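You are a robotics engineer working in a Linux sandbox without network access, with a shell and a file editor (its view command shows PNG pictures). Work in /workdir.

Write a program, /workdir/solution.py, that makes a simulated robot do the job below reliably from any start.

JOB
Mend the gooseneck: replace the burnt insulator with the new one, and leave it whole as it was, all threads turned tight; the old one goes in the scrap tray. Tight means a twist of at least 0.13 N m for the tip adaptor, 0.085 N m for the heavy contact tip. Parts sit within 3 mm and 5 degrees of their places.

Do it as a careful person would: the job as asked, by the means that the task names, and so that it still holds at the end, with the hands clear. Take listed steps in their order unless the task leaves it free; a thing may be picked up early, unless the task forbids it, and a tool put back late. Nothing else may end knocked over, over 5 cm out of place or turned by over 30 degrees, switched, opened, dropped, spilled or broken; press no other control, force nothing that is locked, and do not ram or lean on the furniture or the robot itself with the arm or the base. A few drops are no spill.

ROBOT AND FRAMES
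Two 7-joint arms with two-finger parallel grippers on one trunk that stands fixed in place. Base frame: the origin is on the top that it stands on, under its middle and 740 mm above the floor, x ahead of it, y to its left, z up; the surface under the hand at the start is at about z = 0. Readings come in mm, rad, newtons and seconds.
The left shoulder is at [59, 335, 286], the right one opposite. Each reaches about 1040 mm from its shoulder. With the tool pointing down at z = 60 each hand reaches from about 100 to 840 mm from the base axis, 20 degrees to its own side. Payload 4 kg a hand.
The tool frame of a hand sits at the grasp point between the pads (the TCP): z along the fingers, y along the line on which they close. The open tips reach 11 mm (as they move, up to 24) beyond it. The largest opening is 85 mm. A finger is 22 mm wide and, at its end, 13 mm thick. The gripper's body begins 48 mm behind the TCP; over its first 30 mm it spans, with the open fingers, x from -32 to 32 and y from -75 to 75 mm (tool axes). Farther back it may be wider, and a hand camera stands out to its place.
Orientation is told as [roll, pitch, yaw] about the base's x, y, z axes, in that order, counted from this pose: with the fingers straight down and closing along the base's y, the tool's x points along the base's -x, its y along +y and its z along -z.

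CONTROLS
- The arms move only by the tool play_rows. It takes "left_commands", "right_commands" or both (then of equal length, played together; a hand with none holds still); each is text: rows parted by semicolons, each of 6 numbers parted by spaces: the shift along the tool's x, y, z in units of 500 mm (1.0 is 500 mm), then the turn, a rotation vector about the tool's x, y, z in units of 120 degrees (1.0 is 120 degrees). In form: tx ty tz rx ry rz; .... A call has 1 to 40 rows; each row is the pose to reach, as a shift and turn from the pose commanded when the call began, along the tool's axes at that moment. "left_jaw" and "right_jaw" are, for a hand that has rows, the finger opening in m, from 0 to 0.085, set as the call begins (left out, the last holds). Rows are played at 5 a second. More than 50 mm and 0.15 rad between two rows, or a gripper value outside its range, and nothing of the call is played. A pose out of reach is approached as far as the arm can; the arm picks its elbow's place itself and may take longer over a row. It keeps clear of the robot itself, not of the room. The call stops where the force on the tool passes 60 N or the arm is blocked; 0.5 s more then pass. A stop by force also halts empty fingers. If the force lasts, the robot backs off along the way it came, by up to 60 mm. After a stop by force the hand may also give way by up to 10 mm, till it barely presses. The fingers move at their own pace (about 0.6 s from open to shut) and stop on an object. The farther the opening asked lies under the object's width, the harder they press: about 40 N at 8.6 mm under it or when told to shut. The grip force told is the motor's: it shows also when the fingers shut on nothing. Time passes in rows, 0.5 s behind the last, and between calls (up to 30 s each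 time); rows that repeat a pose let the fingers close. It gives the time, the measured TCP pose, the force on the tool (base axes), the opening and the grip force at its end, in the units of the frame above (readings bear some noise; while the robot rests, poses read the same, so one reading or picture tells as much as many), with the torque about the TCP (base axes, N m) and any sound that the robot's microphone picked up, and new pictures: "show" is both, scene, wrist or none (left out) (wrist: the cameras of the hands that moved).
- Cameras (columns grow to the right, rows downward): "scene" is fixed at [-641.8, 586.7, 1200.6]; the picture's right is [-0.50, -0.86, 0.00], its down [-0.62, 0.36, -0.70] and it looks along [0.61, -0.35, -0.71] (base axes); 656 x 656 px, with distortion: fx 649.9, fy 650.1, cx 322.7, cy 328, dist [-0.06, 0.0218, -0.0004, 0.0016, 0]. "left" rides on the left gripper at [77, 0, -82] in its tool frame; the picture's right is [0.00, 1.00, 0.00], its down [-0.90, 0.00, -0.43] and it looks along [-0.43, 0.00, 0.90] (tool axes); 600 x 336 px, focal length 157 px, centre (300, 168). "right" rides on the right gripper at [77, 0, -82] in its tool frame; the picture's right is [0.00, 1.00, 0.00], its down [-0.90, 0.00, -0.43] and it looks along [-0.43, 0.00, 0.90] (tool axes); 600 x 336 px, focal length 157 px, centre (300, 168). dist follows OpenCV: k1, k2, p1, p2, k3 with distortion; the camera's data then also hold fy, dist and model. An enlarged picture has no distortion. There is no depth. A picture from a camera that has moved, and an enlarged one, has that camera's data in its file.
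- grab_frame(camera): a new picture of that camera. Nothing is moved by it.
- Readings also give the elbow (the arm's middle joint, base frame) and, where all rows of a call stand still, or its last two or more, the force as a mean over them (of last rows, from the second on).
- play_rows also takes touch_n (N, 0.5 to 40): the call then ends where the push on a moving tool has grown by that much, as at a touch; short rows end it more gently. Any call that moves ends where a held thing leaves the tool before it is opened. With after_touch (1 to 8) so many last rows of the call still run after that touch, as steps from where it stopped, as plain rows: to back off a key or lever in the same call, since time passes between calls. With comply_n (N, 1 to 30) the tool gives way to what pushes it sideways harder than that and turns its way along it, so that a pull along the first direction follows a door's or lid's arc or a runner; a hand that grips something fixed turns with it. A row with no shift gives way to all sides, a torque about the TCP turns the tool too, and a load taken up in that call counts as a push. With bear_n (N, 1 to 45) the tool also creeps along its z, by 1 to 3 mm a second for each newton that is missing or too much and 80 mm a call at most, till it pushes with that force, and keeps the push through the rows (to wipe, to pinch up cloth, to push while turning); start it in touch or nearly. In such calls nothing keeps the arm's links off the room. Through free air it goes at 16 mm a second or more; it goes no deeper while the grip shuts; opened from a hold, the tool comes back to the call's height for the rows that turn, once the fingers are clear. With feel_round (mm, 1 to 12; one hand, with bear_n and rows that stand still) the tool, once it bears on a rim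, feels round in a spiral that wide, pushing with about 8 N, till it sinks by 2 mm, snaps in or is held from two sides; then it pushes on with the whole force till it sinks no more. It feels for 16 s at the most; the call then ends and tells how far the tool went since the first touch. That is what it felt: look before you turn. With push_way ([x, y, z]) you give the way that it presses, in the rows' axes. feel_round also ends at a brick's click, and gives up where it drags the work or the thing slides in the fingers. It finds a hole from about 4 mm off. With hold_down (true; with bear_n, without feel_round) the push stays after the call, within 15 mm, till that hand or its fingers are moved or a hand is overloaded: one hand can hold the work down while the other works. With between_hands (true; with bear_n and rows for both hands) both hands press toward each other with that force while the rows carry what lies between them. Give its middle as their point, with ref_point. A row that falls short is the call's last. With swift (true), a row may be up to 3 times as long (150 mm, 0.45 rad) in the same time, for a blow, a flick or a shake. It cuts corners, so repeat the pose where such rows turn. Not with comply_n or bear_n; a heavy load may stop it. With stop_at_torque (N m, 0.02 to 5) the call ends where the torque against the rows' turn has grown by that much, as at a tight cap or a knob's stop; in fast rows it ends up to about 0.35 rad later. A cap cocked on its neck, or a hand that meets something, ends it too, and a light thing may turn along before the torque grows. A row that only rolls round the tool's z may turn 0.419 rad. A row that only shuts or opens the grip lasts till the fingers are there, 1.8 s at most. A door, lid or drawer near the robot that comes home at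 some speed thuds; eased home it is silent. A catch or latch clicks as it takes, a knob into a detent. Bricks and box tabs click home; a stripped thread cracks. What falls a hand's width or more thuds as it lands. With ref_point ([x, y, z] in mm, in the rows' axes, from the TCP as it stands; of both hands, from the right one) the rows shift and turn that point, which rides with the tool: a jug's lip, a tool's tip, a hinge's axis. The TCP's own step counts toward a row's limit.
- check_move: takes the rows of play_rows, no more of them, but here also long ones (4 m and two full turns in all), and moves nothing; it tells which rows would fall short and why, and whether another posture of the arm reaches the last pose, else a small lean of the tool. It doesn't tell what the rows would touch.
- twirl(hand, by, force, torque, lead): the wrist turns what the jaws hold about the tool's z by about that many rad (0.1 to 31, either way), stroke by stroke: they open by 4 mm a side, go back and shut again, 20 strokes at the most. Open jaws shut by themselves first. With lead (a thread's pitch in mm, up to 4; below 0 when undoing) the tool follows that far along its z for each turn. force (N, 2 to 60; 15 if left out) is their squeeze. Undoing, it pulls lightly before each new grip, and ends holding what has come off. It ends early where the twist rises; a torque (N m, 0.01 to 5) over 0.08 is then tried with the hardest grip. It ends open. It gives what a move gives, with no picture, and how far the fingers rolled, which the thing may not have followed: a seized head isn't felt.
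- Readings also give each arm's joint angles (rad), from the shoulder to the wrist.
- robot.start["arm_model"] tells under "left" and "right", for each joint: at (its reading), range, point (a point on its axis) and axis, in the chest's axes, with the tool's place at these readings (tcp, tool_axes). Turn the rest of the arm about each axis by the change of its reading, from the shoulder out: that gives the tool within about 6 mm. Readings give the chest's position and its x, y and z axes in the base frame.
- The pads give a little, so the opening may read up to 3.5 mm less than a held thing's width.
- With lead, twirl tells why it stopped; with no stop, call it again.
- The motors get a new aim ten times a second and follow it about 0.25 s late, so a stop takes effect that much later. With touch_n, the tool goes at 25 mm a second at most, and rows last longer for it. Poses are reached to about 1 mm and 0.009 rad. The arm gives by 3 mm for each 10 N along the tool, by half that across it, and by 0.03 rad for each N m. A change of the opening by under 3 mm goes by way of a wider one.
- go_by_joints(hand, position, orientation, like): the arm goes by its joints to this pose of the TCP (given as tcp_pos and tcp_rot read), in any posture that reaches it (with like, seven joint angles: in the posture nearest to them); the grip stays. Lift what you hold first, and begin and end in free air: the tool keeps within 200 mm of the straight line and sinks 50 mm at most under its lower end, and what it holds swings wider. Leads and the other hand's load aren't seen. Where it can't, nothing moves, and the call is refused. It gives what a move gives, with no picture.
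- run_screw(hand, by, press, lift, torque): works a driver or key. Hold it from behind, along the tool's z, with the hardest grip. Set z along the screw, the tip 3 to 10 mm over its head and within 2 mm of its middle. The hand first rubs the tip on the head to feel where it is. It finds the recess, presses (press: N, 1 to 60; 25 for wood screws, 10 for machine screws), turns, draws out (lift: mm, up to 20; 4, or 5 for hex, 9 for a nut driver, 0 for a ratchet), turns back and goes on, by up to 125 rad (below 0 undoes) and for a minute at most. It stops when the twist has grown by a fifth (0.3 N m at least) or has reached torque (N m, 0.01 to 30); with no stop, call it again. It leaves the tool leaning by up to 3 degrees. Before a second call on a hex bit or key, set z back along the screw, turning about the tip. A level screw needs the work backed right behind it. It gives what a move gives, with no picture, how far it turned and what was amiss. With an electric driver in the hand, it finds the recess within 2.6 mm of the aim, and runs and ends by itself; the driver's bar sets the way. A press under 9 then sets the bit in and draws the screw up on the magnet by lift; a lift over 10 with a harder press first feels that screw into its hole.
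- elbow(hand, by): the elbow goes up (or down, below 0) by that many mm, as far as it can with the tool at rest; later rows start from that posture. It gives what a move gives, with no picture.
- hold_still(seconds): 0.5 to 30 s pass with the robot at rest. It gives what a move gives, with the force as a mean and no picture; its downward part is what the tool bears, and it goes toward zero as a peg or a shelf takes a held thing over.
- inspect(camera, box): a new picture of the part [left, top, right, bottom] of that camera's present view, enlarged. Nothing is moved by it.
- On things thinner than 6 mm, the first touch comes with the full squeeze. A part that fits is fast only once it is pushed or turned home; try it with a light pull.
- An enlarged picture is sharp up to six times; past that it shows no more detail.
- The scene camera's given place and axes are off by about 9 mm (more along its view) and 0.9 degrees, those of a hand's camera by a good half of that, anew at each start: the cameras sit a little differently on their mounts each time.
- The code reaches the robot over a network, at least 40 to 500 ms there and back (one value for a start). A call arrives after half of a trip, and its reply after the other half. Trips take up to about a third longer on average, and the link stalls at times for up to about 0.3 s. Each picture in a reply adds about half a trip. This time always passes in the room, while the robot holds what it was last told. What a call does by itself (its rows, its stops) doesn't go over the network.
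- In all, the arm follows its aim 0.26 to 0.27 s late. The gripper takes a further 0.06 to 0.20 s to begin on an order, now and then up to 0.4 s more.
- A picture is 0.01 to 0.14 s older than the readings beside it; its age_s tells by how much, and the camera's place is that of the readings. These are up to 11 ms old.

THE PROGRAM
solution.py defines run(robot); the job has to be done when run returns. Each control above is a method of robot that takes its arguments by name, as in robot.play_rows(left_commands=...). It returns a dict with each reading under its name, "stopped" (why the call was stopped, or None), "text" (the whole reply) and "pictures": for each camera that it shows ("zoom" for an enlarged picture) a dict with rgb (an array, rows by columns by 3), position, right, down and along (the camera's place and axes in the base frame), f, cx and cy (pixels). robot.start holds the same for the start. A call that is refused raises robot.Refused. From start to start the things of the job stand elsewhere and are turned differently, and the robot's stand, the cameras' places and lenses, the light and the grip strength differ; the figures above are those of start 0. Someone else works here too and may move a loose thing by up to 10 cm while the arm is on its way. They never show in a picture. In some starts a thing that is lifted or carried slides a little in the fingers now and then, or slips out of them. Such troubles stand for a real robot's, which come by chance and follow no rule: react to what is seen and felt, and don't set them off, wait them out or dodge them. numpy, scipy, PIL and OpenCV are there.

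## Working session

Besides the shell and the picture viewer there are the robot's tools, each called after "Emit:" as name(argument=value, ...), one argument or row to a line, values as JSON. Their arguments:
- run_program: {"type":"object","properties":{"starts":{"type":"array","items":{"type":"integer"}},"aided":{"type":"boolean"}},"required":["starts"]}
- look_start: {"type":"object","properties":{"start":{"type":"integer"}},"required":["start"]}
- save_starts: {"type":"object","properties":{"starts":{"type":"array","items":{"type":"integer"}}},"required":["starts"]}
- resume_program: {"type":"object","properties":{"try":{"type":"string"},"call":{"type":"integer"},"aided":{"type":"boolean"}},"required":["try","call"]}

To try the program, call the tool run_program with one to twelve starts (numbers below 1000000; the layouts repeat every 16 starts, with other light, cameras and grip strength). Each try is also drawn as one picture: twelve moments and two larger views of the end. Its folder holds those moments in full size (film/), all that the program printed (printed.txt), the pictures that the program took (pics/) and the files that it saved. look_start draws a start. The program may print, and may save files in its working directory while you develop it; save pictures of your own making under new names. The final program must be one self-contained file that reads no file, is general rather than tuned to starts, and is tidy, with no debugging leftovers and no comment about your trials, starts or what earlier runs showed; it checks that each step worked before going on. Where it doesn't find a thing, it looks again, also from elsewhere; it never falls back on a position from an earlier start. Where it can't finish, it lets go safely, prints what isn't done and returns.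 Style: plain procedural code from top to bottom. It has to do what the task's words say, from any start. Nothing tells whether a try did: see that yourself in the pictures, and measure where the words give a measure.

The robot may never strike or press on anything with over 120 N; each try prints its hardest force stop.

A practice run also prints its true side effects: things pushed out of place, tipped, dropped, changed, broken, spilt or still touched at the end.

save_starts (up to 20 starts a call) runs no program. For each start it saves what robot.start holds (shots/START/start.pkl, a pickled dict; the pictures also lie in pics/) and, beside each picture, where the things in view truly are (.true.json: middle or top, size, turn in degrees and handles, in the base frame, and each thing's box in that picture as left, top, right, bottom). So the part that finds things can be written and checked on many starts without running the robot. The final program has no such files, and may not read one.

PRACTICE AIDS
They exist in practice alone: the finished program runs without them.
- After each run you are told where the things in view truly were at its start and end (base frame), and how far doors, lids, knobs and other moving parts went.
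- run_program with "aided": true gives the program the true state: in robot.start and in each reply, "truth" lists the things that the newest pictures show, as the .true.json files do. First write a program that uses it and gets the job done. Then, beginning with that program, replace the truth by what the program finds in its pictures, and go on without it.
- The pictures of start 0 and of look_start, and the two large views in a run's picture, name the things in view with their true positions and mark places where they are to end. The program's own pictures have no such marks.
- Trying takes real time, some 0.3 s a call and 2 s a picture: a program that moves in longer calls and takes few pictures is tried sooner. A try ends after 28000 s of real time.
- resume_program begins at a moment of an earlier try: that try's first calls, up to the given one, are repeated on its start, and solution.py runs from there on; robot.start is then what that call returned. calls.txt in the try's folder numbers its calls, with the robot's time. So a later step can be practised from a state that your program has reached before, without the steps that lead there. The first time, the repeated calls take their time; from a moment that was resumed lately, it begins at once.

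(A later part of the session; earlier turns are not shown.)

```bash
cd /workdir && ls && wc -l src/* && cat src/4_job.py
```

```text
dev
mk.sh
pics
runs
sheet.py
shots
solution.py
src
src_024
src_029
src_032
src_038
src_041
src_042
src_049
start0
  148 src/1_head.py
  317 src/2_see.py
  382 src/3_move.py
  744 src/4_job.py
 1591 total

# ---------------------------------------------------------------- finding the parts

def home_of(name):
    return np.array([S.neck[0], S.neck[1], PARTS[name].home, 0, 0])


def note_place(name, place):
    S.place[name] = S.last_seen[name] = place
    if not on_neck(place):  # the bench under a known part counts as free
        S.bare |= apart(GRID, point_on(place, length_of(name) / 2)) < 30


def lose(hand):
    """Notes that the hand's part is gone and where to look for it. Gives its name."""
    S.fallen, S.load[hand] = S.load[hand].name, None
    S.last_seen[S.fallen] = np.r_[tool(hand)[0][:2], 0, 0, 0]
    return S.fallen


def close_view(hand, name, place):
    if stands(place):
        return zoom(hand, point_on(place, 0.85 * length_of(name)), 70)
    return zoom(hand, point_on(place, 0.5 * length_of(name)), 60 + length_of(name))


def postures(name, centre, reach, step):
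    """Places at which the part could stand round a point, and those at which it could lie."""
    centre = np.r_[centre[:2], 0, 0, 0]
    headings = np.arange(0, np.pi if is_ring(name) else TURN, 0.2)
    standing = around(centre, reach, step)
    lying = around(centre + np.pi / 2 * PITCH, reach, 2 * step, headings)
    standing[:, 2], lying[:, 2] = floor_at(standing), floor_at(lying) + radius_of(name)
    return [standing, moved_along(lying, -length_of(name) / 2)]


def spot_part(view, name, kinds, span):
    """The best place of these kinds for the part in the view, and by how much it is like enough."""
    fits = [fit(view, name, places, span) for places in kinds if len(places)]
    found, score = max(fits, key=lambda pair: pair[1])
    if on_neck(found):
        return np.maximum(found, home_of(name)), score - SURE
    return found, score - PARTS[name].sure


def confirm(hand, name, leeway=0.1):
    """Looks closely where the part is taken to be, and notes its place, or that it isn't there.
    Where the part is expected, a poorer likeness by that leeway will do."""
    place = S.place.pop(name)
    if on_neck(place):
        kinds = [home_of(name) + np.arange(-2, 22)[:, None] * Z]
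    elif is_ring(name):
        kinds = postures(name, point_on(place, length_of(name) / 2), 12, 1.5)
    else:
        kinds = [around(place, 12, 1.5, [0] if stands(place) else [-0.2, -0.1, 0, 0.1, 0.2])]
    found, margin = spot_part(close_view(hand, name, place), name, kinds, 1.0)
    if margin > -leeway:
        note_place(name, found if axis_of(found) @ axis_of(place) > -0.7 else end_for_end(name, found))
    return name in S.place


def with_neighbours(point):
    """The point, and those of six round it that are near the bare bench."""
    points = [point[:3] + 200 * toward(angle) for angle in HEX * np.arange(6)]
    return [point[:3]] + [point for point in points if S.bare[apart(GRID, point) < 110].any()]


def open_bench(hand, name, eye):
    """The cells at which a lost part may be found: on the bench, plate or tray, not behind one of
    the known things as seen from the eye, and not where a search was misled before."""
    cells = cv2.dilate(S.bare.astype(np.uint8), np.ones((7, 7) if is_ring(name) else (1, 1)))
    cells |= floor_at(GRID) > 0
    things = obstacles(hand)
    for ball in things[(things[:, 3] >= 9) & (things[:, 2] < eye[2] - 60)]:
        scale = (eye[2] - 10) / (eye[2] - ball[2])
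        cells &= apart(GRID, eye + scale * (ball[:3] - eye)) > scale * (ball[3] + 3)
    for point in S.followed:
        cells &= apart(GRID, point) > 25
    return cells > 0


def scan(hand, name, station):
    """Looks for the part on the gooseneck and on the bench round a point."""
    view = look(hand)
    mark_bare([view])
    cells, finds = open_bench(hand, name, view.position), []
    for centre in with_neighbours(station):
        kinds = [places[cells[cell_of(point_on(places, length_of(name) / 2))]]
                 for places in postures(name, centre, 126, 2)]
        kinds.append(home_of(name) + np.arange(0, 22)[:, None] * Z)
        finds.append(spot_part(zoom(hand, np.r_[centre[:2], 20], 330), name, kinds, 2.5))
    found, margin = max(finds, key=lambda pair: pair[1])
    if margin <= 0:
        return False
    if name == 'nozzle' and not stands(found):
        view = close_view(hand, name, found)
        found = right_way_round(view, fit(view, name, around(found, 6, 1.5))[0])
    S.place[name] = found
    return confirm(hand, name, 0)


def search(name):
    """Looks for the part round where it was last seen, from several sides, and then from farther off."""
    last = S.last_seen[name]
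    stations = [(last, roll) for roll in (np.pi, 1.6, 4.7)]
    stations += [(point, np.pi) for point in with_neighbours(last)[1:]]
    for station, roll in stations:
        hands = sorted((S.worker, other(S.worker)), key=lambda hand: apart(station, SHOULDER[hand]) > 800)
        for hand in hands:
            if go(hand, overhead(hand, station, 290, roll), jaw=85) is not None:
                if scan(hand, name, station):
                    S.followed.append(point_on(S.place[name], length_of(name) / 2))
                    return
                break
    S.followed = []
    raise Setback('the %s is not to be seen' % name)


def align_camera(hand, name):
    """Finds the error of the camera's mount by looking at one part from several sides.
    Tells whether there was room for that."""
    start, views, places, stations = S.aim[hand], [], [], 0
    for rise, turn in ((45, 0), (45, 1), (20, -1), (0, 1), (0, 0)):
        goals = [np.r_[S.place[name][:2], start[2:]] + rise * Z + share * turn * YAW for share in (1, 0.6)]
        if go(hand, goals) is None:
            continue
        stations += 1
        view = close_view(hand, name, S.place[name])
        found, score = locate(view, name, S.place[name], 24)
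        if score > SURE:
            views, places, S.place[name] = views + [view], places + [found], found
        if rise:
            look(hand)
    if stations < 4:
        return False
    if len(views) < 4:
        raise Setback('the %s is not clearly seen' % name)
    place = calibrate(views, name, places)[0]
    place, misfit = calibrate(views, name, [locate(view, name, place, 2)[0] for view in views])
    if misfit > 1.5:
        raise Setback('the views of the %s disagree' % name)
    note_place(name, place)
    S.aligned.add(hand)
    return True


def look_round(hand):
    rolls = (1.05, np.pi, 5.24)
    angle = bearing(hand, S.aim[hand])
    for roll in rolls[::1 if S.aim[hand][3] - angle < np.pi else -1]:
        pose = np.r_[S.aim[hand][:3], angle + roll, 0]
        if first_short_row(hand, rows_along(S.aim[hand], [pose], 40, 1.0)) is None:
            play(hand, [pose, pose])
            look(hand)
    S.wood[hand] = wood_colour([view for view in S.views if view.hand == hand])


def find_the_gooseneck():
    for hand in HANDS:
        again = hand in S.wood  # then it looks from somewhere else than before
        angle = bearing(hand, S.aim[hand]) - OUTWARD[hand] * 0.3 * again
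        radius = min(apart(S.aim[hand], SHOULDER[hand]), 450)  # so that the camera clears the wall
        pose = np.r_[SHOULDER[hand][:2] + radius * toward(angle)[:2], S.aim[hand][2:]]
        if apart(pose, S.aim[hand]) > 10 and first_short_row(hand, [pose]) is None:
            play(hand, [pose])
        look_round(hand)
    S.neck = find_gooseneck(S.views)
    if S.neck is None:
        raise Setback('the gooseneck is not in sight')
    mark_bare(S.views)
    find_bench_ends()
    S.worker = min(HANDS, key=lambda hand: abs(apart(S.neck, SHOULDER[hand]) - 520))
    S.carriers = S.worker, other(S.worker)


def measure_the_gooseneck():
    hand = S.worker
    note_place('nozzle', home_of('nozzle'))
    goal = go(hand, overhead(hand, S.neck, 245, np.pi + OUTWARD[hand] * 1.6), jaw=50)
    if goal is None or not align_camera(hand, 'nozzle'):
        raise Setback('the gooseneck is out of reach')
    site = find_gooseneck(S.views, S.neck)
    S.neck = np.r_[S.place['nozzle'][:2], S.neck[2] if site is None else site[2]]
    S.hex = S.neck[2]
    for name in ('guard', 'head', 'burnt insulator'):
        note_place(name, home_of(name))
    S.window = [wrist_limit(hand, -1), wrist_limit(hand, 1)]
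    S.tray, S.leaflet = find_tray(S.views), find_leaflet(S.views)
    mark_bare(S.views)
    find_bench_ends()
    red = match(S.views, [('red', 1.0, border(-5, 5, 5, 10, 3))], [0], 0.15, S.neck, 450)
    S.last_seen['new insulator'] = np.r_[S.neck[:2], 0, 0, 0]
    if red is not None:
        note_place('new insulator', np.r_[red[:2], 0, 0, 0])


def wrist_limit(hand, sense):
    """The farthest yaw to which the hand can turn over the gooseneck in that sense, with a little
    room to spare toward the other arm."""
    end = bearing(hand, S.neck) + ROLLS[-(sense > 0)]
    spot = S.neck[:2] + 5 * unit(SHOULDER[other(hand)][:2] - S.neck[:2])
    for height in (165, 205, 290):
        start = np.r_[spot, height, S.aim[hand][3], 0]
        rows = [start] + rows_along(start, [start + (end - start[3]) * YAW], 40, 0.15)
        short = first_short_row(hand, rows)
        end = rows[-1 if short is None else max(short - 2, 0)][3]
    return end


# ---------------------------------------------------------------- picking up and setting down

def opening(name):
    return 2 * radius_of(name) + 15


def hover_height(name):
    return max(55, length_of(name) + 40 - PARTS[name].grip)


def overlap(name):
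    """How far the fingers reach down the standing part, and so how far it can slide in them."""
    return length_of(name) + 24 - PARTS[name].grip


def pads_at(hand, point, yaw, pitch):
    """The pose that has the pads' ends at the point, raised by as much as their corners dip."""
    dip = 8 * (np.cos(pitch) - 1) + 11 * abs(np.sin(pitch))
    return pose_at(hand, point + dip * UP - 16 * fingers(yaw, pitch), yaw, pitch)


def standing_grasps(hand, name, place, style):
    """Poses for gripping a standing part: plain ones from straight above, or also those for
    tight places, which lean or take the part near the pads' edge."""
    yaws = S.hex + HEX * np.arange(6) if name == 'head' else bearing(hand, place) + style.rolls
    pads = point_on(place, PARTS[name].grip - 16)
    return [pads_at(hand, pads + offset * toward(yaw), yaw, pitch)
            for yaw, pitch, offset in lattice(yaws, style.pitches, style.offsets)]


def lying_grasps(hand, name, place, style):
    """Poses for gripping a lying part. In the plain ones the hand leans over its top end, so that
    it leans back once the part stands; the others mostly serve to carry it elsewhere."""
    tilts = lattice([0, np.pi], style.pitches)
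    if style is PLAIN:
        tilts = [(0, 0.9), (0, 1.05), (np.pi, -0.55), (np.pi, -0.67), (np.pi, -0.8)]
    rises = [0, 9] if name == 'nozzle' and style is not PLAIN else [0]  # 9 is enough to clear the plate
    poses = []
    for side, pitch in tilts:
        lean = pitch * np.cos(side)
        height = place[2] - radius_of(name) + 2 + 24 * np.cos(lean) + 11 * abs(np.sin(lean))
        along = PARTS[name].waist - 8.5 + 24 * np.sin(lean) + 11 * np.cos(lean)
        for offset, rise in lattice([0] if is_ring(name) else style.offsets, rises):
            point = point_on(place, along + 2 * offset)
            poses.append(pose_at(hand, np.r_[point[:2], height + rise], place[3] + side, pitch))
    if is_ring(name) and style is not PLAIN:  # by its end faces, for where it has rolled against something
        middle, yaws = point_on(place, PARTS[name].waist), place[3] + np.array([-0.5, 0.5]) * np.pi
        poses += [pads_at(hand, middle + offset * toward(yaw), yaw, pitch)
                  for yaw, pitch, offset in lattice(yaws, style.pitches, style.offsets)]
    return poses


def grasps(hand, name, place, style):
    """The poses to which the hand comes down for gripping the part in that style."""
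    poses = (standing_grasps if stands(place) else lying_grasps)(hand, name, place, style)
    if is_ring(name) and not stands(place):  # either end may become its top
        poses += lying_grasps(hand, name, end_for_end(name, place), style)
    return [pose - onward(pose, style.depth) for pose in poses]


def easy_to_grip(hand, name, place):
    return bool(ranked(hand, grasps(hand, name, place, PLAIN), opening(name)))


def in_the_way(name):
    """The parts on the bench that stand close by this one and higher than it."""
    place = S.place[name]
    return [neighbour for neighbour, spot in S.place.items()
            if stands(spot) and (length_of(neighbour) > length_of(name) or not stands(place))
            and not (on_neck(spot) or on_neck(place) or in_tray(neighbour)) and apart(spot, place) < SPACING]


def approach(name, user):
    """Brings a hand over the part, by preference its user. Gives the hand, the style of its grasp
    and which of that style it is."""
    place, neighbours, hands = S.place[name], in_the_way(name), (user, other(user))
    styles = [PLAIN] if on_neck(place) else [PLAIN, CRAMPED]
    tries = [(hand, style, 2) for hand in hands for style in styles]
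    if not on_neck(place) and not neighbours:  # room is reckoned amply, and the hand feels its way
        for style, least in ((SLANTING, 2), (CRAMPED, -3), (SLANTING, -3)):
            tries += [(hand, style, least) for hand in hands]
    for hand, style, least in tries:
        poses = grasps(hand, name, place, style)
        goals = ranked(hand, poses, opening(name), place, least, style.depth)
        goal = go(hand, goals, hover_height(name), opening(name))
        if goal is not None:
            return hand, style, [pose is goal for pose in poses].index(True)
    if neighbours:
        set_down(grab(neighbours[0], S.worker), S.worker)
        raise Setback('the %s stood in the way of the %s' % (neighbours[0], name))
    del S.place[name]
    raise Setback('no hand can get at the %s' % name)


def hover(name, user):
    """Ends with a hand over the part, which it has just seen. Gives the hand, the pose to come
    down to and the shift from there to the grasp."""
    to_align = set(HANDS) - S.aligned
    for _ in range(6):
        if name not in S.place:
            search(name)
        expected = S.place[name]
        hand, style, index = approach(name, user)
        if hand in to_align:
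            to_align.remove(hand)
            try:
                align_camera(hand, name)
            except Setback:
                del S.place[name]
                raise
        elif confirm(hand, name):
            place = S.place[name]
            if apart(place, expected) < 4 and axis_of(place) @ axis_of(expected) > 0.9:
                goal = grasps(hand, name, place, style)[index]
                inward = onward(goal, style.depth)
                if first_short_row(hand, [goal + hover_height(name) * Z, goal, goal + inward]) is None:
< truncated lines 348-411 >
...to that much to ease the hand's lean."""
    tilt = np.clip(upright_pitch(hand), -tilt, tilt)
    foot = place[:3] + radius_of(S.load[hand].name) * abs(np.sin(tilt)) * UP
    pitch = upright_pitch(hand) - tilt
    return [holding_pose(hand, foot, 0, bearing(hand, place) + roll, pitch) for roll in ROLLS]


def held_place(hand, pose):
    load, axes = S.load[hand], frame(pose)
    x, y, z = axes @ load.axis
    return np.r_[pose[:3] + axes @ load.foot, np.arctan2(y, x), np.arccos(np.clip(z, -1, 1))]


def release(hand, place):
    """Lets the part go at that place and rises. Tells whether it is then seen there."""
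    name, S.load[hand] = S.load[hand].name, None
    if name == 'head':
        S.hex = S.aim[hand][3]
    set_jaw(hand, opening(name))
    note_place(name, place)
    play(hand, [S.aim[hand] + hover_height(name) * Z] * 2, 15)
    return confirm(hand, name)


def free_spots(hands, old_place):
    """Points on the bare bench that these hands can get at, the handiest first."""
    clear = cv2.distanceTransform(S.bare.astype(np.uint8), cv2.DIST_L2, 5) * CELL
    free = (clear > 28) & (apart(GRID, S.neck) > 110) & (apart(GRID, old_place) > 50)
    cost = apart(GRID, S.neck) - 2 * np.minimum(clear, 60)
    for hand in hands:
        free &= np.abs(apart(GRID, SHOULDER[hand]) - 475) < 190
    for name, place in S.place.items():
        distance = apart(GRID, point_on(place, length_of(name) / 2))
        free &= distance > 95
        cost += 3 * np.maximum(SPACING - distance, 0) * (not on_neck(place))
    if S.tray is not None:
        free &= ~within(GRID, S.tray, -100, 100, 85)
    for column, distance in ((SHOULDER['left'], 220), (SHOULDER['right'], 220), (0 * UP, 170)):
        cost += 4 * np.maximum(distance - apart(GRID, column), 0)
    if len(hands) == 1 and S.tray is not None and apart(S.tray, SHOULDER[S.worker]) > 650:
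        cost += 100 * (apart(GRID, S.tray) < 300)  # the way to the tray is kept for handing over
    spots = []
    while free.any() and len(spots) < 25:
        spots.append(np.r_[GRID[free][np.argmin(cost[free])], 0, 0, 0])
        free &= apart(GRID, spots[-1]) > 35
    return spots


def set_down(hand, user):
    """Puts the held part on a free spot for its user: upright if the grip allows, else lying
    so that it can be righted there."""
    name = S.load[hand].name
    upright = abs(upright_pitch(hand)) < 1.1
    tilts = (0, 0.45) if upright and is_ring(name) else (0,)  # a tilted ring settles on its foot
    for tilt, spot in product(tilts, free_spots({hand, user}, S.last_seen[name])):
        if upright:
            poses = upright_poses(hand, spot, tilt) if easy_to_grip(user, name, spot) else []
        else:
            pitch = upright_pitch(hand) - np.copysign(np.pi / 2, upright_pitch(hand))
            poses = [holding_pose(hand, spot[:3] + radius_of(name) * UP, PARTS[name].waist,
                                  bearing(hand, spot) + roll, pitch) for roll in ROLLS]
            poses = [pose for pose in poses if easy_to_grip(user, name, held_place(hand, pose))]
        goal = go(hand, ranked(hand, poses, opening(name))[:6], 25 + SLIDE)
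        if goal is not None:
            check_load(hand)
            if lower(hand, goal, 16, 2.5) < overlap(name):
                return release(hand, held_place(hand, goal))
            shift(hand, 40 * Z, 15)
            S.bare &= apart(GRID, spot) > 15
    raise Setback('there is no free spot for the %s' % name)


def take(name, user, righting=True):
    """Ends with the part in its user's fingers, if need be by way of a spot on the bench."""
    for _ in range(4):
        hand = grab(name, user)
        if hand == user and (not righting or abs(upright_pitch(hand)) < 0.05):
            return
        set_down(hand, user)
    raise Setback('the %s could not be gripped upright' % name)


# ---------------------------------------------------------------- the threads

def flats_yaw(sense, offset=0.0):
    """The first yaw, going through the wrist's range in that sense, at which the pads meet the
    head's flats, or lie by that offset to them."""
    start = S.window[sense < 0]
    return start + sense * ((sense * (S.hex + offset - start)) % HEX)


def check_turn(hand, sense):
    """Where the last turn in that sense fell short, cuts the wrist's range and keeps its larger part."""
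    if 'out of reach' in S.read['text']:
        low, high = S.aim[hand][3] + np.sort(sense * np.array([-0.15, 0.5]))
        S.window = max([S.window[0], low], [high, S.window[1]], key=lambda ends: ends[1] - ends[0])
        raise Setback('the wrist does not turn that far')


def stroke(hand, sense, **options):
    """Grips the tip anew and turns it by up to half a turn; sense 1 undoes.
    Tells whether the twist stopped it."""
    start = flats_yaw(sense)
    play(hand, [S.aim[hand], np.r_[S.aim[hand][:3], start, 0]], jaw=26)
    check_turn(hand, -sense)
    if abs(set_jaw(hand, 0) - PARTS['head'].width) > 2:
        raise Setback('the contact tip is not between the fingers')
    turn = np.clip(S.window[sense > 0] - start, -np.pi, np.pi)
    lowest = PARTS['head'].home + PARTS['head'].grip
    rise = np.clip(S.aim[hand][2] + LEAD * turn / TURN, lowest, lowest + THREAD) - S.aim[hand][2]
    stopped = shift(hand, turn * YAW + rise * Z, **options)
    S.hex = S.aim[hand][3]
    check_turn(hand, sense)
    return stopped


def unscrew(hand):
    """Turns the gripped head till a light pull lifts it."""
    for _ in range(24):
        before = S.aim[hand]
        if not shift(hand, 5 * Z, 1.5, touch_n=4) and abs(S.read[hand + '_force'][2]) < 4:
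            return
        play(hand, [before])
        stroke(hand, 1)
    raise Setback('the head does not come out')


def loosen_adaptor():
    """Breaks the adaptor loose, so that the tip stays tight in it as the head is unscrewed.
    The pads reach only its corners, as the diffuser above it is wider than its flats."""
    hand, goal, _ = hover('head', S.worker)
    for offset in (0, 0.3, -0.3):
        start = flats_yaw(1, HEX / 2 - 0.15 + offset)
        play(hand, [np.r_[S.aim[hand][:3], start, 0]])
        if lower(hand, np.r_[goal[:2], PARTS['head'].home + 36], 0, 4) > 3:
            raise Setback('the fingers met something beside the head')
        gripped = set_jaw(hand, 0) > 18.75
        if gripped:
            shift(hand, 0.26 * YAW)
            shift(hand, 0.26 * YAW)
            gripped = S.read[hand + '_grip_width'] > 18.75
        set_jaw(hand, opening('head'))
        if gripped:
            S.hex = S.aim[hand][3] - HEX / 2 + 0.15
            shift(hand, 70 * Z, 15)
            return
    raise Setback('the pads slip on the adaptor')


def screw_in_head():
    hand, goal, _ = hover('head', S.worker)
    if lower(hand, goal, 0, 4) > 3:
        raise Setback('the fingers met something beside the head')
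    for _ in range(24):
        if stroke(hand, -1, stop_at_torque=0.1) and tighten(hand):
            break
    else:
        raise Setback('the head does not get tight')
    set_jaw(hand, opening('head'))
    play(hand, [S.aim[hand] + 55 * Z] * 2, 15)
    if not confirm(hand, 'head') or abs(S.place['head'][2] - PARTS['head'].home) > 2.5:
        raise Setback('the head is not home')


def tighten(hand):
    """Turns on in small steps. Tells whether the twist got high enough. It is read right after
    each step, as the pads creep, and as a mean over three steps, as it is noisy."""
    twists = []
    while len(twists) < 24 and S.aim[hand][3] - 0.07 > S.window[0]:
        shift(hand, -0.07 * YAW)
        twists.append(S.read[hand + '_moment'][2])
        if S.read[hand + '_grip_width'] < 13:  # the pads still lie on the flats
            S.hex = S.aim[hand][3]
        check_turn(hand, -1)
        if sum(twists[-3:]) > 3 * TIGHT:
            return True
    return False


# ---------------------------------------------------------------- the steps of the job

def take_off(name):
    if name in S.place and not on_neck(S.place[name]) and stands(S.place[name]):
        return
    take(name, S.worker)
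    if not set_down(S.worker, S.worker):
        raise Setback('the %s is not where it was put' % name)


def in_tray(name):
    known = name in S.place and S.tray is not None
    return known and not on_neck(S.place[name]) and within(S.place[name], S.tray, -65, 65, 50)


def tray_poses(hand, height):
    """Poses that bring what is that far beyond the TCP to the middle of the tray."""
    return [pose_at(hand, np.r_[S.tray[:2], 14] - height * fingers(yaw, pitch), yaw, pitch)
            for yaw, pitch in lattice(bearing(hand, S.tray) + ROLLS, PITCHES)]


def look_for_tray(hand):
    """Notes the tray's site as seen from over it, or else from the bench around."""
    for station in with_neighbours(S.neck if S.tray is None else S.tray):
        for roll in (np.pi, 1.3, 5.0):
            if go(hand, overhead(hand, station, 290, roll)) is None:
                break
            site = find_tray([look(hand)])
            if site is not None:
                S.tray = site
                return
    raise Setback('the scrap tray is not in sight')


def scrap_burnt_insulator():
    name = 'burnt insulator'
    if S.tray is None:
        look_for_tray(S.worker)
    if name not in S.place:
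        search(name)
    fell, S.fallen = S.fallen == name, None  # after a fall it is taken up once more, to be set down
    if in_tray(name) and not fell:
        return
    target = S.place[name] if in_tray(name) else None
    hands = [hand for hand in S.carriers if ranked(hand, tray_poses(hand, 18), opening(name), target)]
    if not hands:
        S.tray = None
        raise Setback('the scrap tray is out of reach')
    hand = hands[0]
    take(name, hand, righting=False)
    for _ in range(3):
        goal = go(hand, ranked(hand, tray_poses(hand, 18), opening(name)), 90)
        if goal is None:
            S.carriers = other(hand), hand
            set_down(hand, other(hand))
            raise Setback('the %s hand does not get to the tray' % hand)
        if tray_is_there(look(hand)):
            break
        look_for_tray(hand)
    else:
        raise Setback('the scrap tray is not where it seems to be')
    check_load(hand)
    if lower(hand, goal, 8, 3) > 10:
        S.tray = None
        raise Setback('the hand met something over the tray')
    if not release(hand, np.r_[held_place(hand, S.aim[hand])[:2], 4, 0, 0]):
        search(name)
    elif not tray_is_there(look(hand)):
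        look_for_tray(hand)
    if not in_tray(name):
        raise Setback('the burnt insulator is not in the tray')


def push_home(hand, name, goal):
    """Lowers the held part onto its seat, feeling round where it catches. Tells whether it went on."""
    down = (-UP @ S.axes[hand]).tolist()
    if lower(hand, goal, 3, 2.5) > (3 if name == 'nozzle' else 1.5):
        play(hand, [S.aim[hand]] * 3, feel_round=4, bear_n=10, push_way=down)
    if name == 'nozzle':
        play(hand, [S.aim[hand]] * 14, bear_n=15, push_way=down)
        if S.read[hand + '_force'][2] < 10:
            return False
    return tool(hand)[0][2] - goal[2] < (2.5 if name == 'head' else overlap(name) - 2)


def put_on(name):
    """Sets the part on the gooseneck; the head as far as the start of its thread."""
    hand = S.worker
    seat = home_of(name) + (THREAD * Z if name == 'head' else 0)
    take(name, hand)
    goal = go(hand, ranked(hand, upright_poses(hand, seat), opening(name), seat), PARTS[name].draw)
    if goal is None:
        raise Setback('the hand does not get over the gooseneck')
    check_load(hand)
    if not push_home(hand, name, goal):
        play(hand, [np.r_[goal[:2], S.aim[hand][2] + 12, goal[3:]]] * 2, 4)
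        check_load(hand)
        if not push_home(hand, name, goal):
            raise Setback('the %s does not go on' % name)
    if not release(hand, seat) or S.place[name][2] - seat[2] > 2.5:
        raise Setback('the %s does not sit in its place' % name)


def back_off():
    """After a setback: sets down what is held and lifts the hand clear."""
    for hand in HANDS:
        if S.neck is None or S.resting[hand]:
            continue
        if S.load[hand]:
            check_load(hand)
            shift(hand, np.clip(290 - S.aim[hand][2], 0, PARTS[S.load[hand].name].draw) * Z, 12)
            set_down(hand, hand)
        else:
            set_jaw(hand, np.clip(S.read[hand + '_grip_width'], 46, 85))
            shift(hand, np.clip(260 - S.aim[hand][2], 0, 70) * Z, 15)


def persist(step, *arguments):
    """Tries a step several times. Tells whether it got done."""
    S.barred = []
    for attempt in range(7):
        try:
            if attempt:
                back_off()
            step(*arguments)
            return True
        except (Setback, S.robot.Refused) as setback:
            print('Setback:', setback)
    return False


def clear_hands():
    """Lets go of what is still held, low over the bare bench, and draws the arms back."""
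    for hand in HANDS:
        if S.load[hand]:
            go(hand, [pose for spot in free_spots({hand}, S.neck)[:5] for pose in overhead(hand, spot)[:6]])
            lower(hand, np.r_[S.aim[hand][:2], 25], 0, 2.5)
            release(hand, held_place(hand, S.aim[hand]))
        if S.neck is not None and not S.resting[hand]:
            rest(hand)


def begin(robot):
    S.robot, S.read = robot, dict(robot.start)
    S.aim, S.axes, S.wood, S.place, S.last_seen = {}, {}, {}, {}, {}
    S.neck = S.tray = S.leaflet = S.fallen = None
    S.views, S.followed, S.aligned = [], [], set()
    S.bare = np.zeros(GRID.shape[:2], bool)
    S.mount = {hand: np.zeros(6) for hand in HANDS}
    S.load = dict.fromkeys(HANDS)
    S.resting = dict.fromkeys(HANDS, False)
    S.first_view = {hand: (make_view(hand, robot.start['pictures'][hand]), tool(hand)) for hand in HANDS}
    for hand in HANDS:
        take_measured_aim(hand)
    S.goal = dict(S.aim)


def run(robot):
    begin(robot)
    steps = [('find the gooseneck', find_the_gooseneck),
             ('measure the gooseneck', measure_the_gooseneck),
             ('take off the nozzle', take_off, 'nozzle'),
             ('take off the spatter guard', take_off, 'guard'),
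             ('loosen the tip adaptor', loosen_adaptor),
             ('unscrew the adaptor with diffuser and tip', take_off, 'head'),
             ('put the burnt insulator in the scrap tray', scrap_burnt_insulator),
             ('put on the new insulator', put_on, 'new insulator'),
             ('set in the adaptor with diffuser and tip', put_on, 'head'),
             ('turn the threads tight', screw_in_head),
             ('put on the spatter guard', put_on, 'guard'),
             ('push on the nozzle', put_on, 'nozzle')]
    while steps and persist(*steps[0][1:]):
        steps.pop(0)
    if steps:
        persist(back_off)
    persist(clear_hands)
    print('Not done: %s.' % '; '.join(step[0] for step in steps) if steps else 'The gooseneck is mended.')
```

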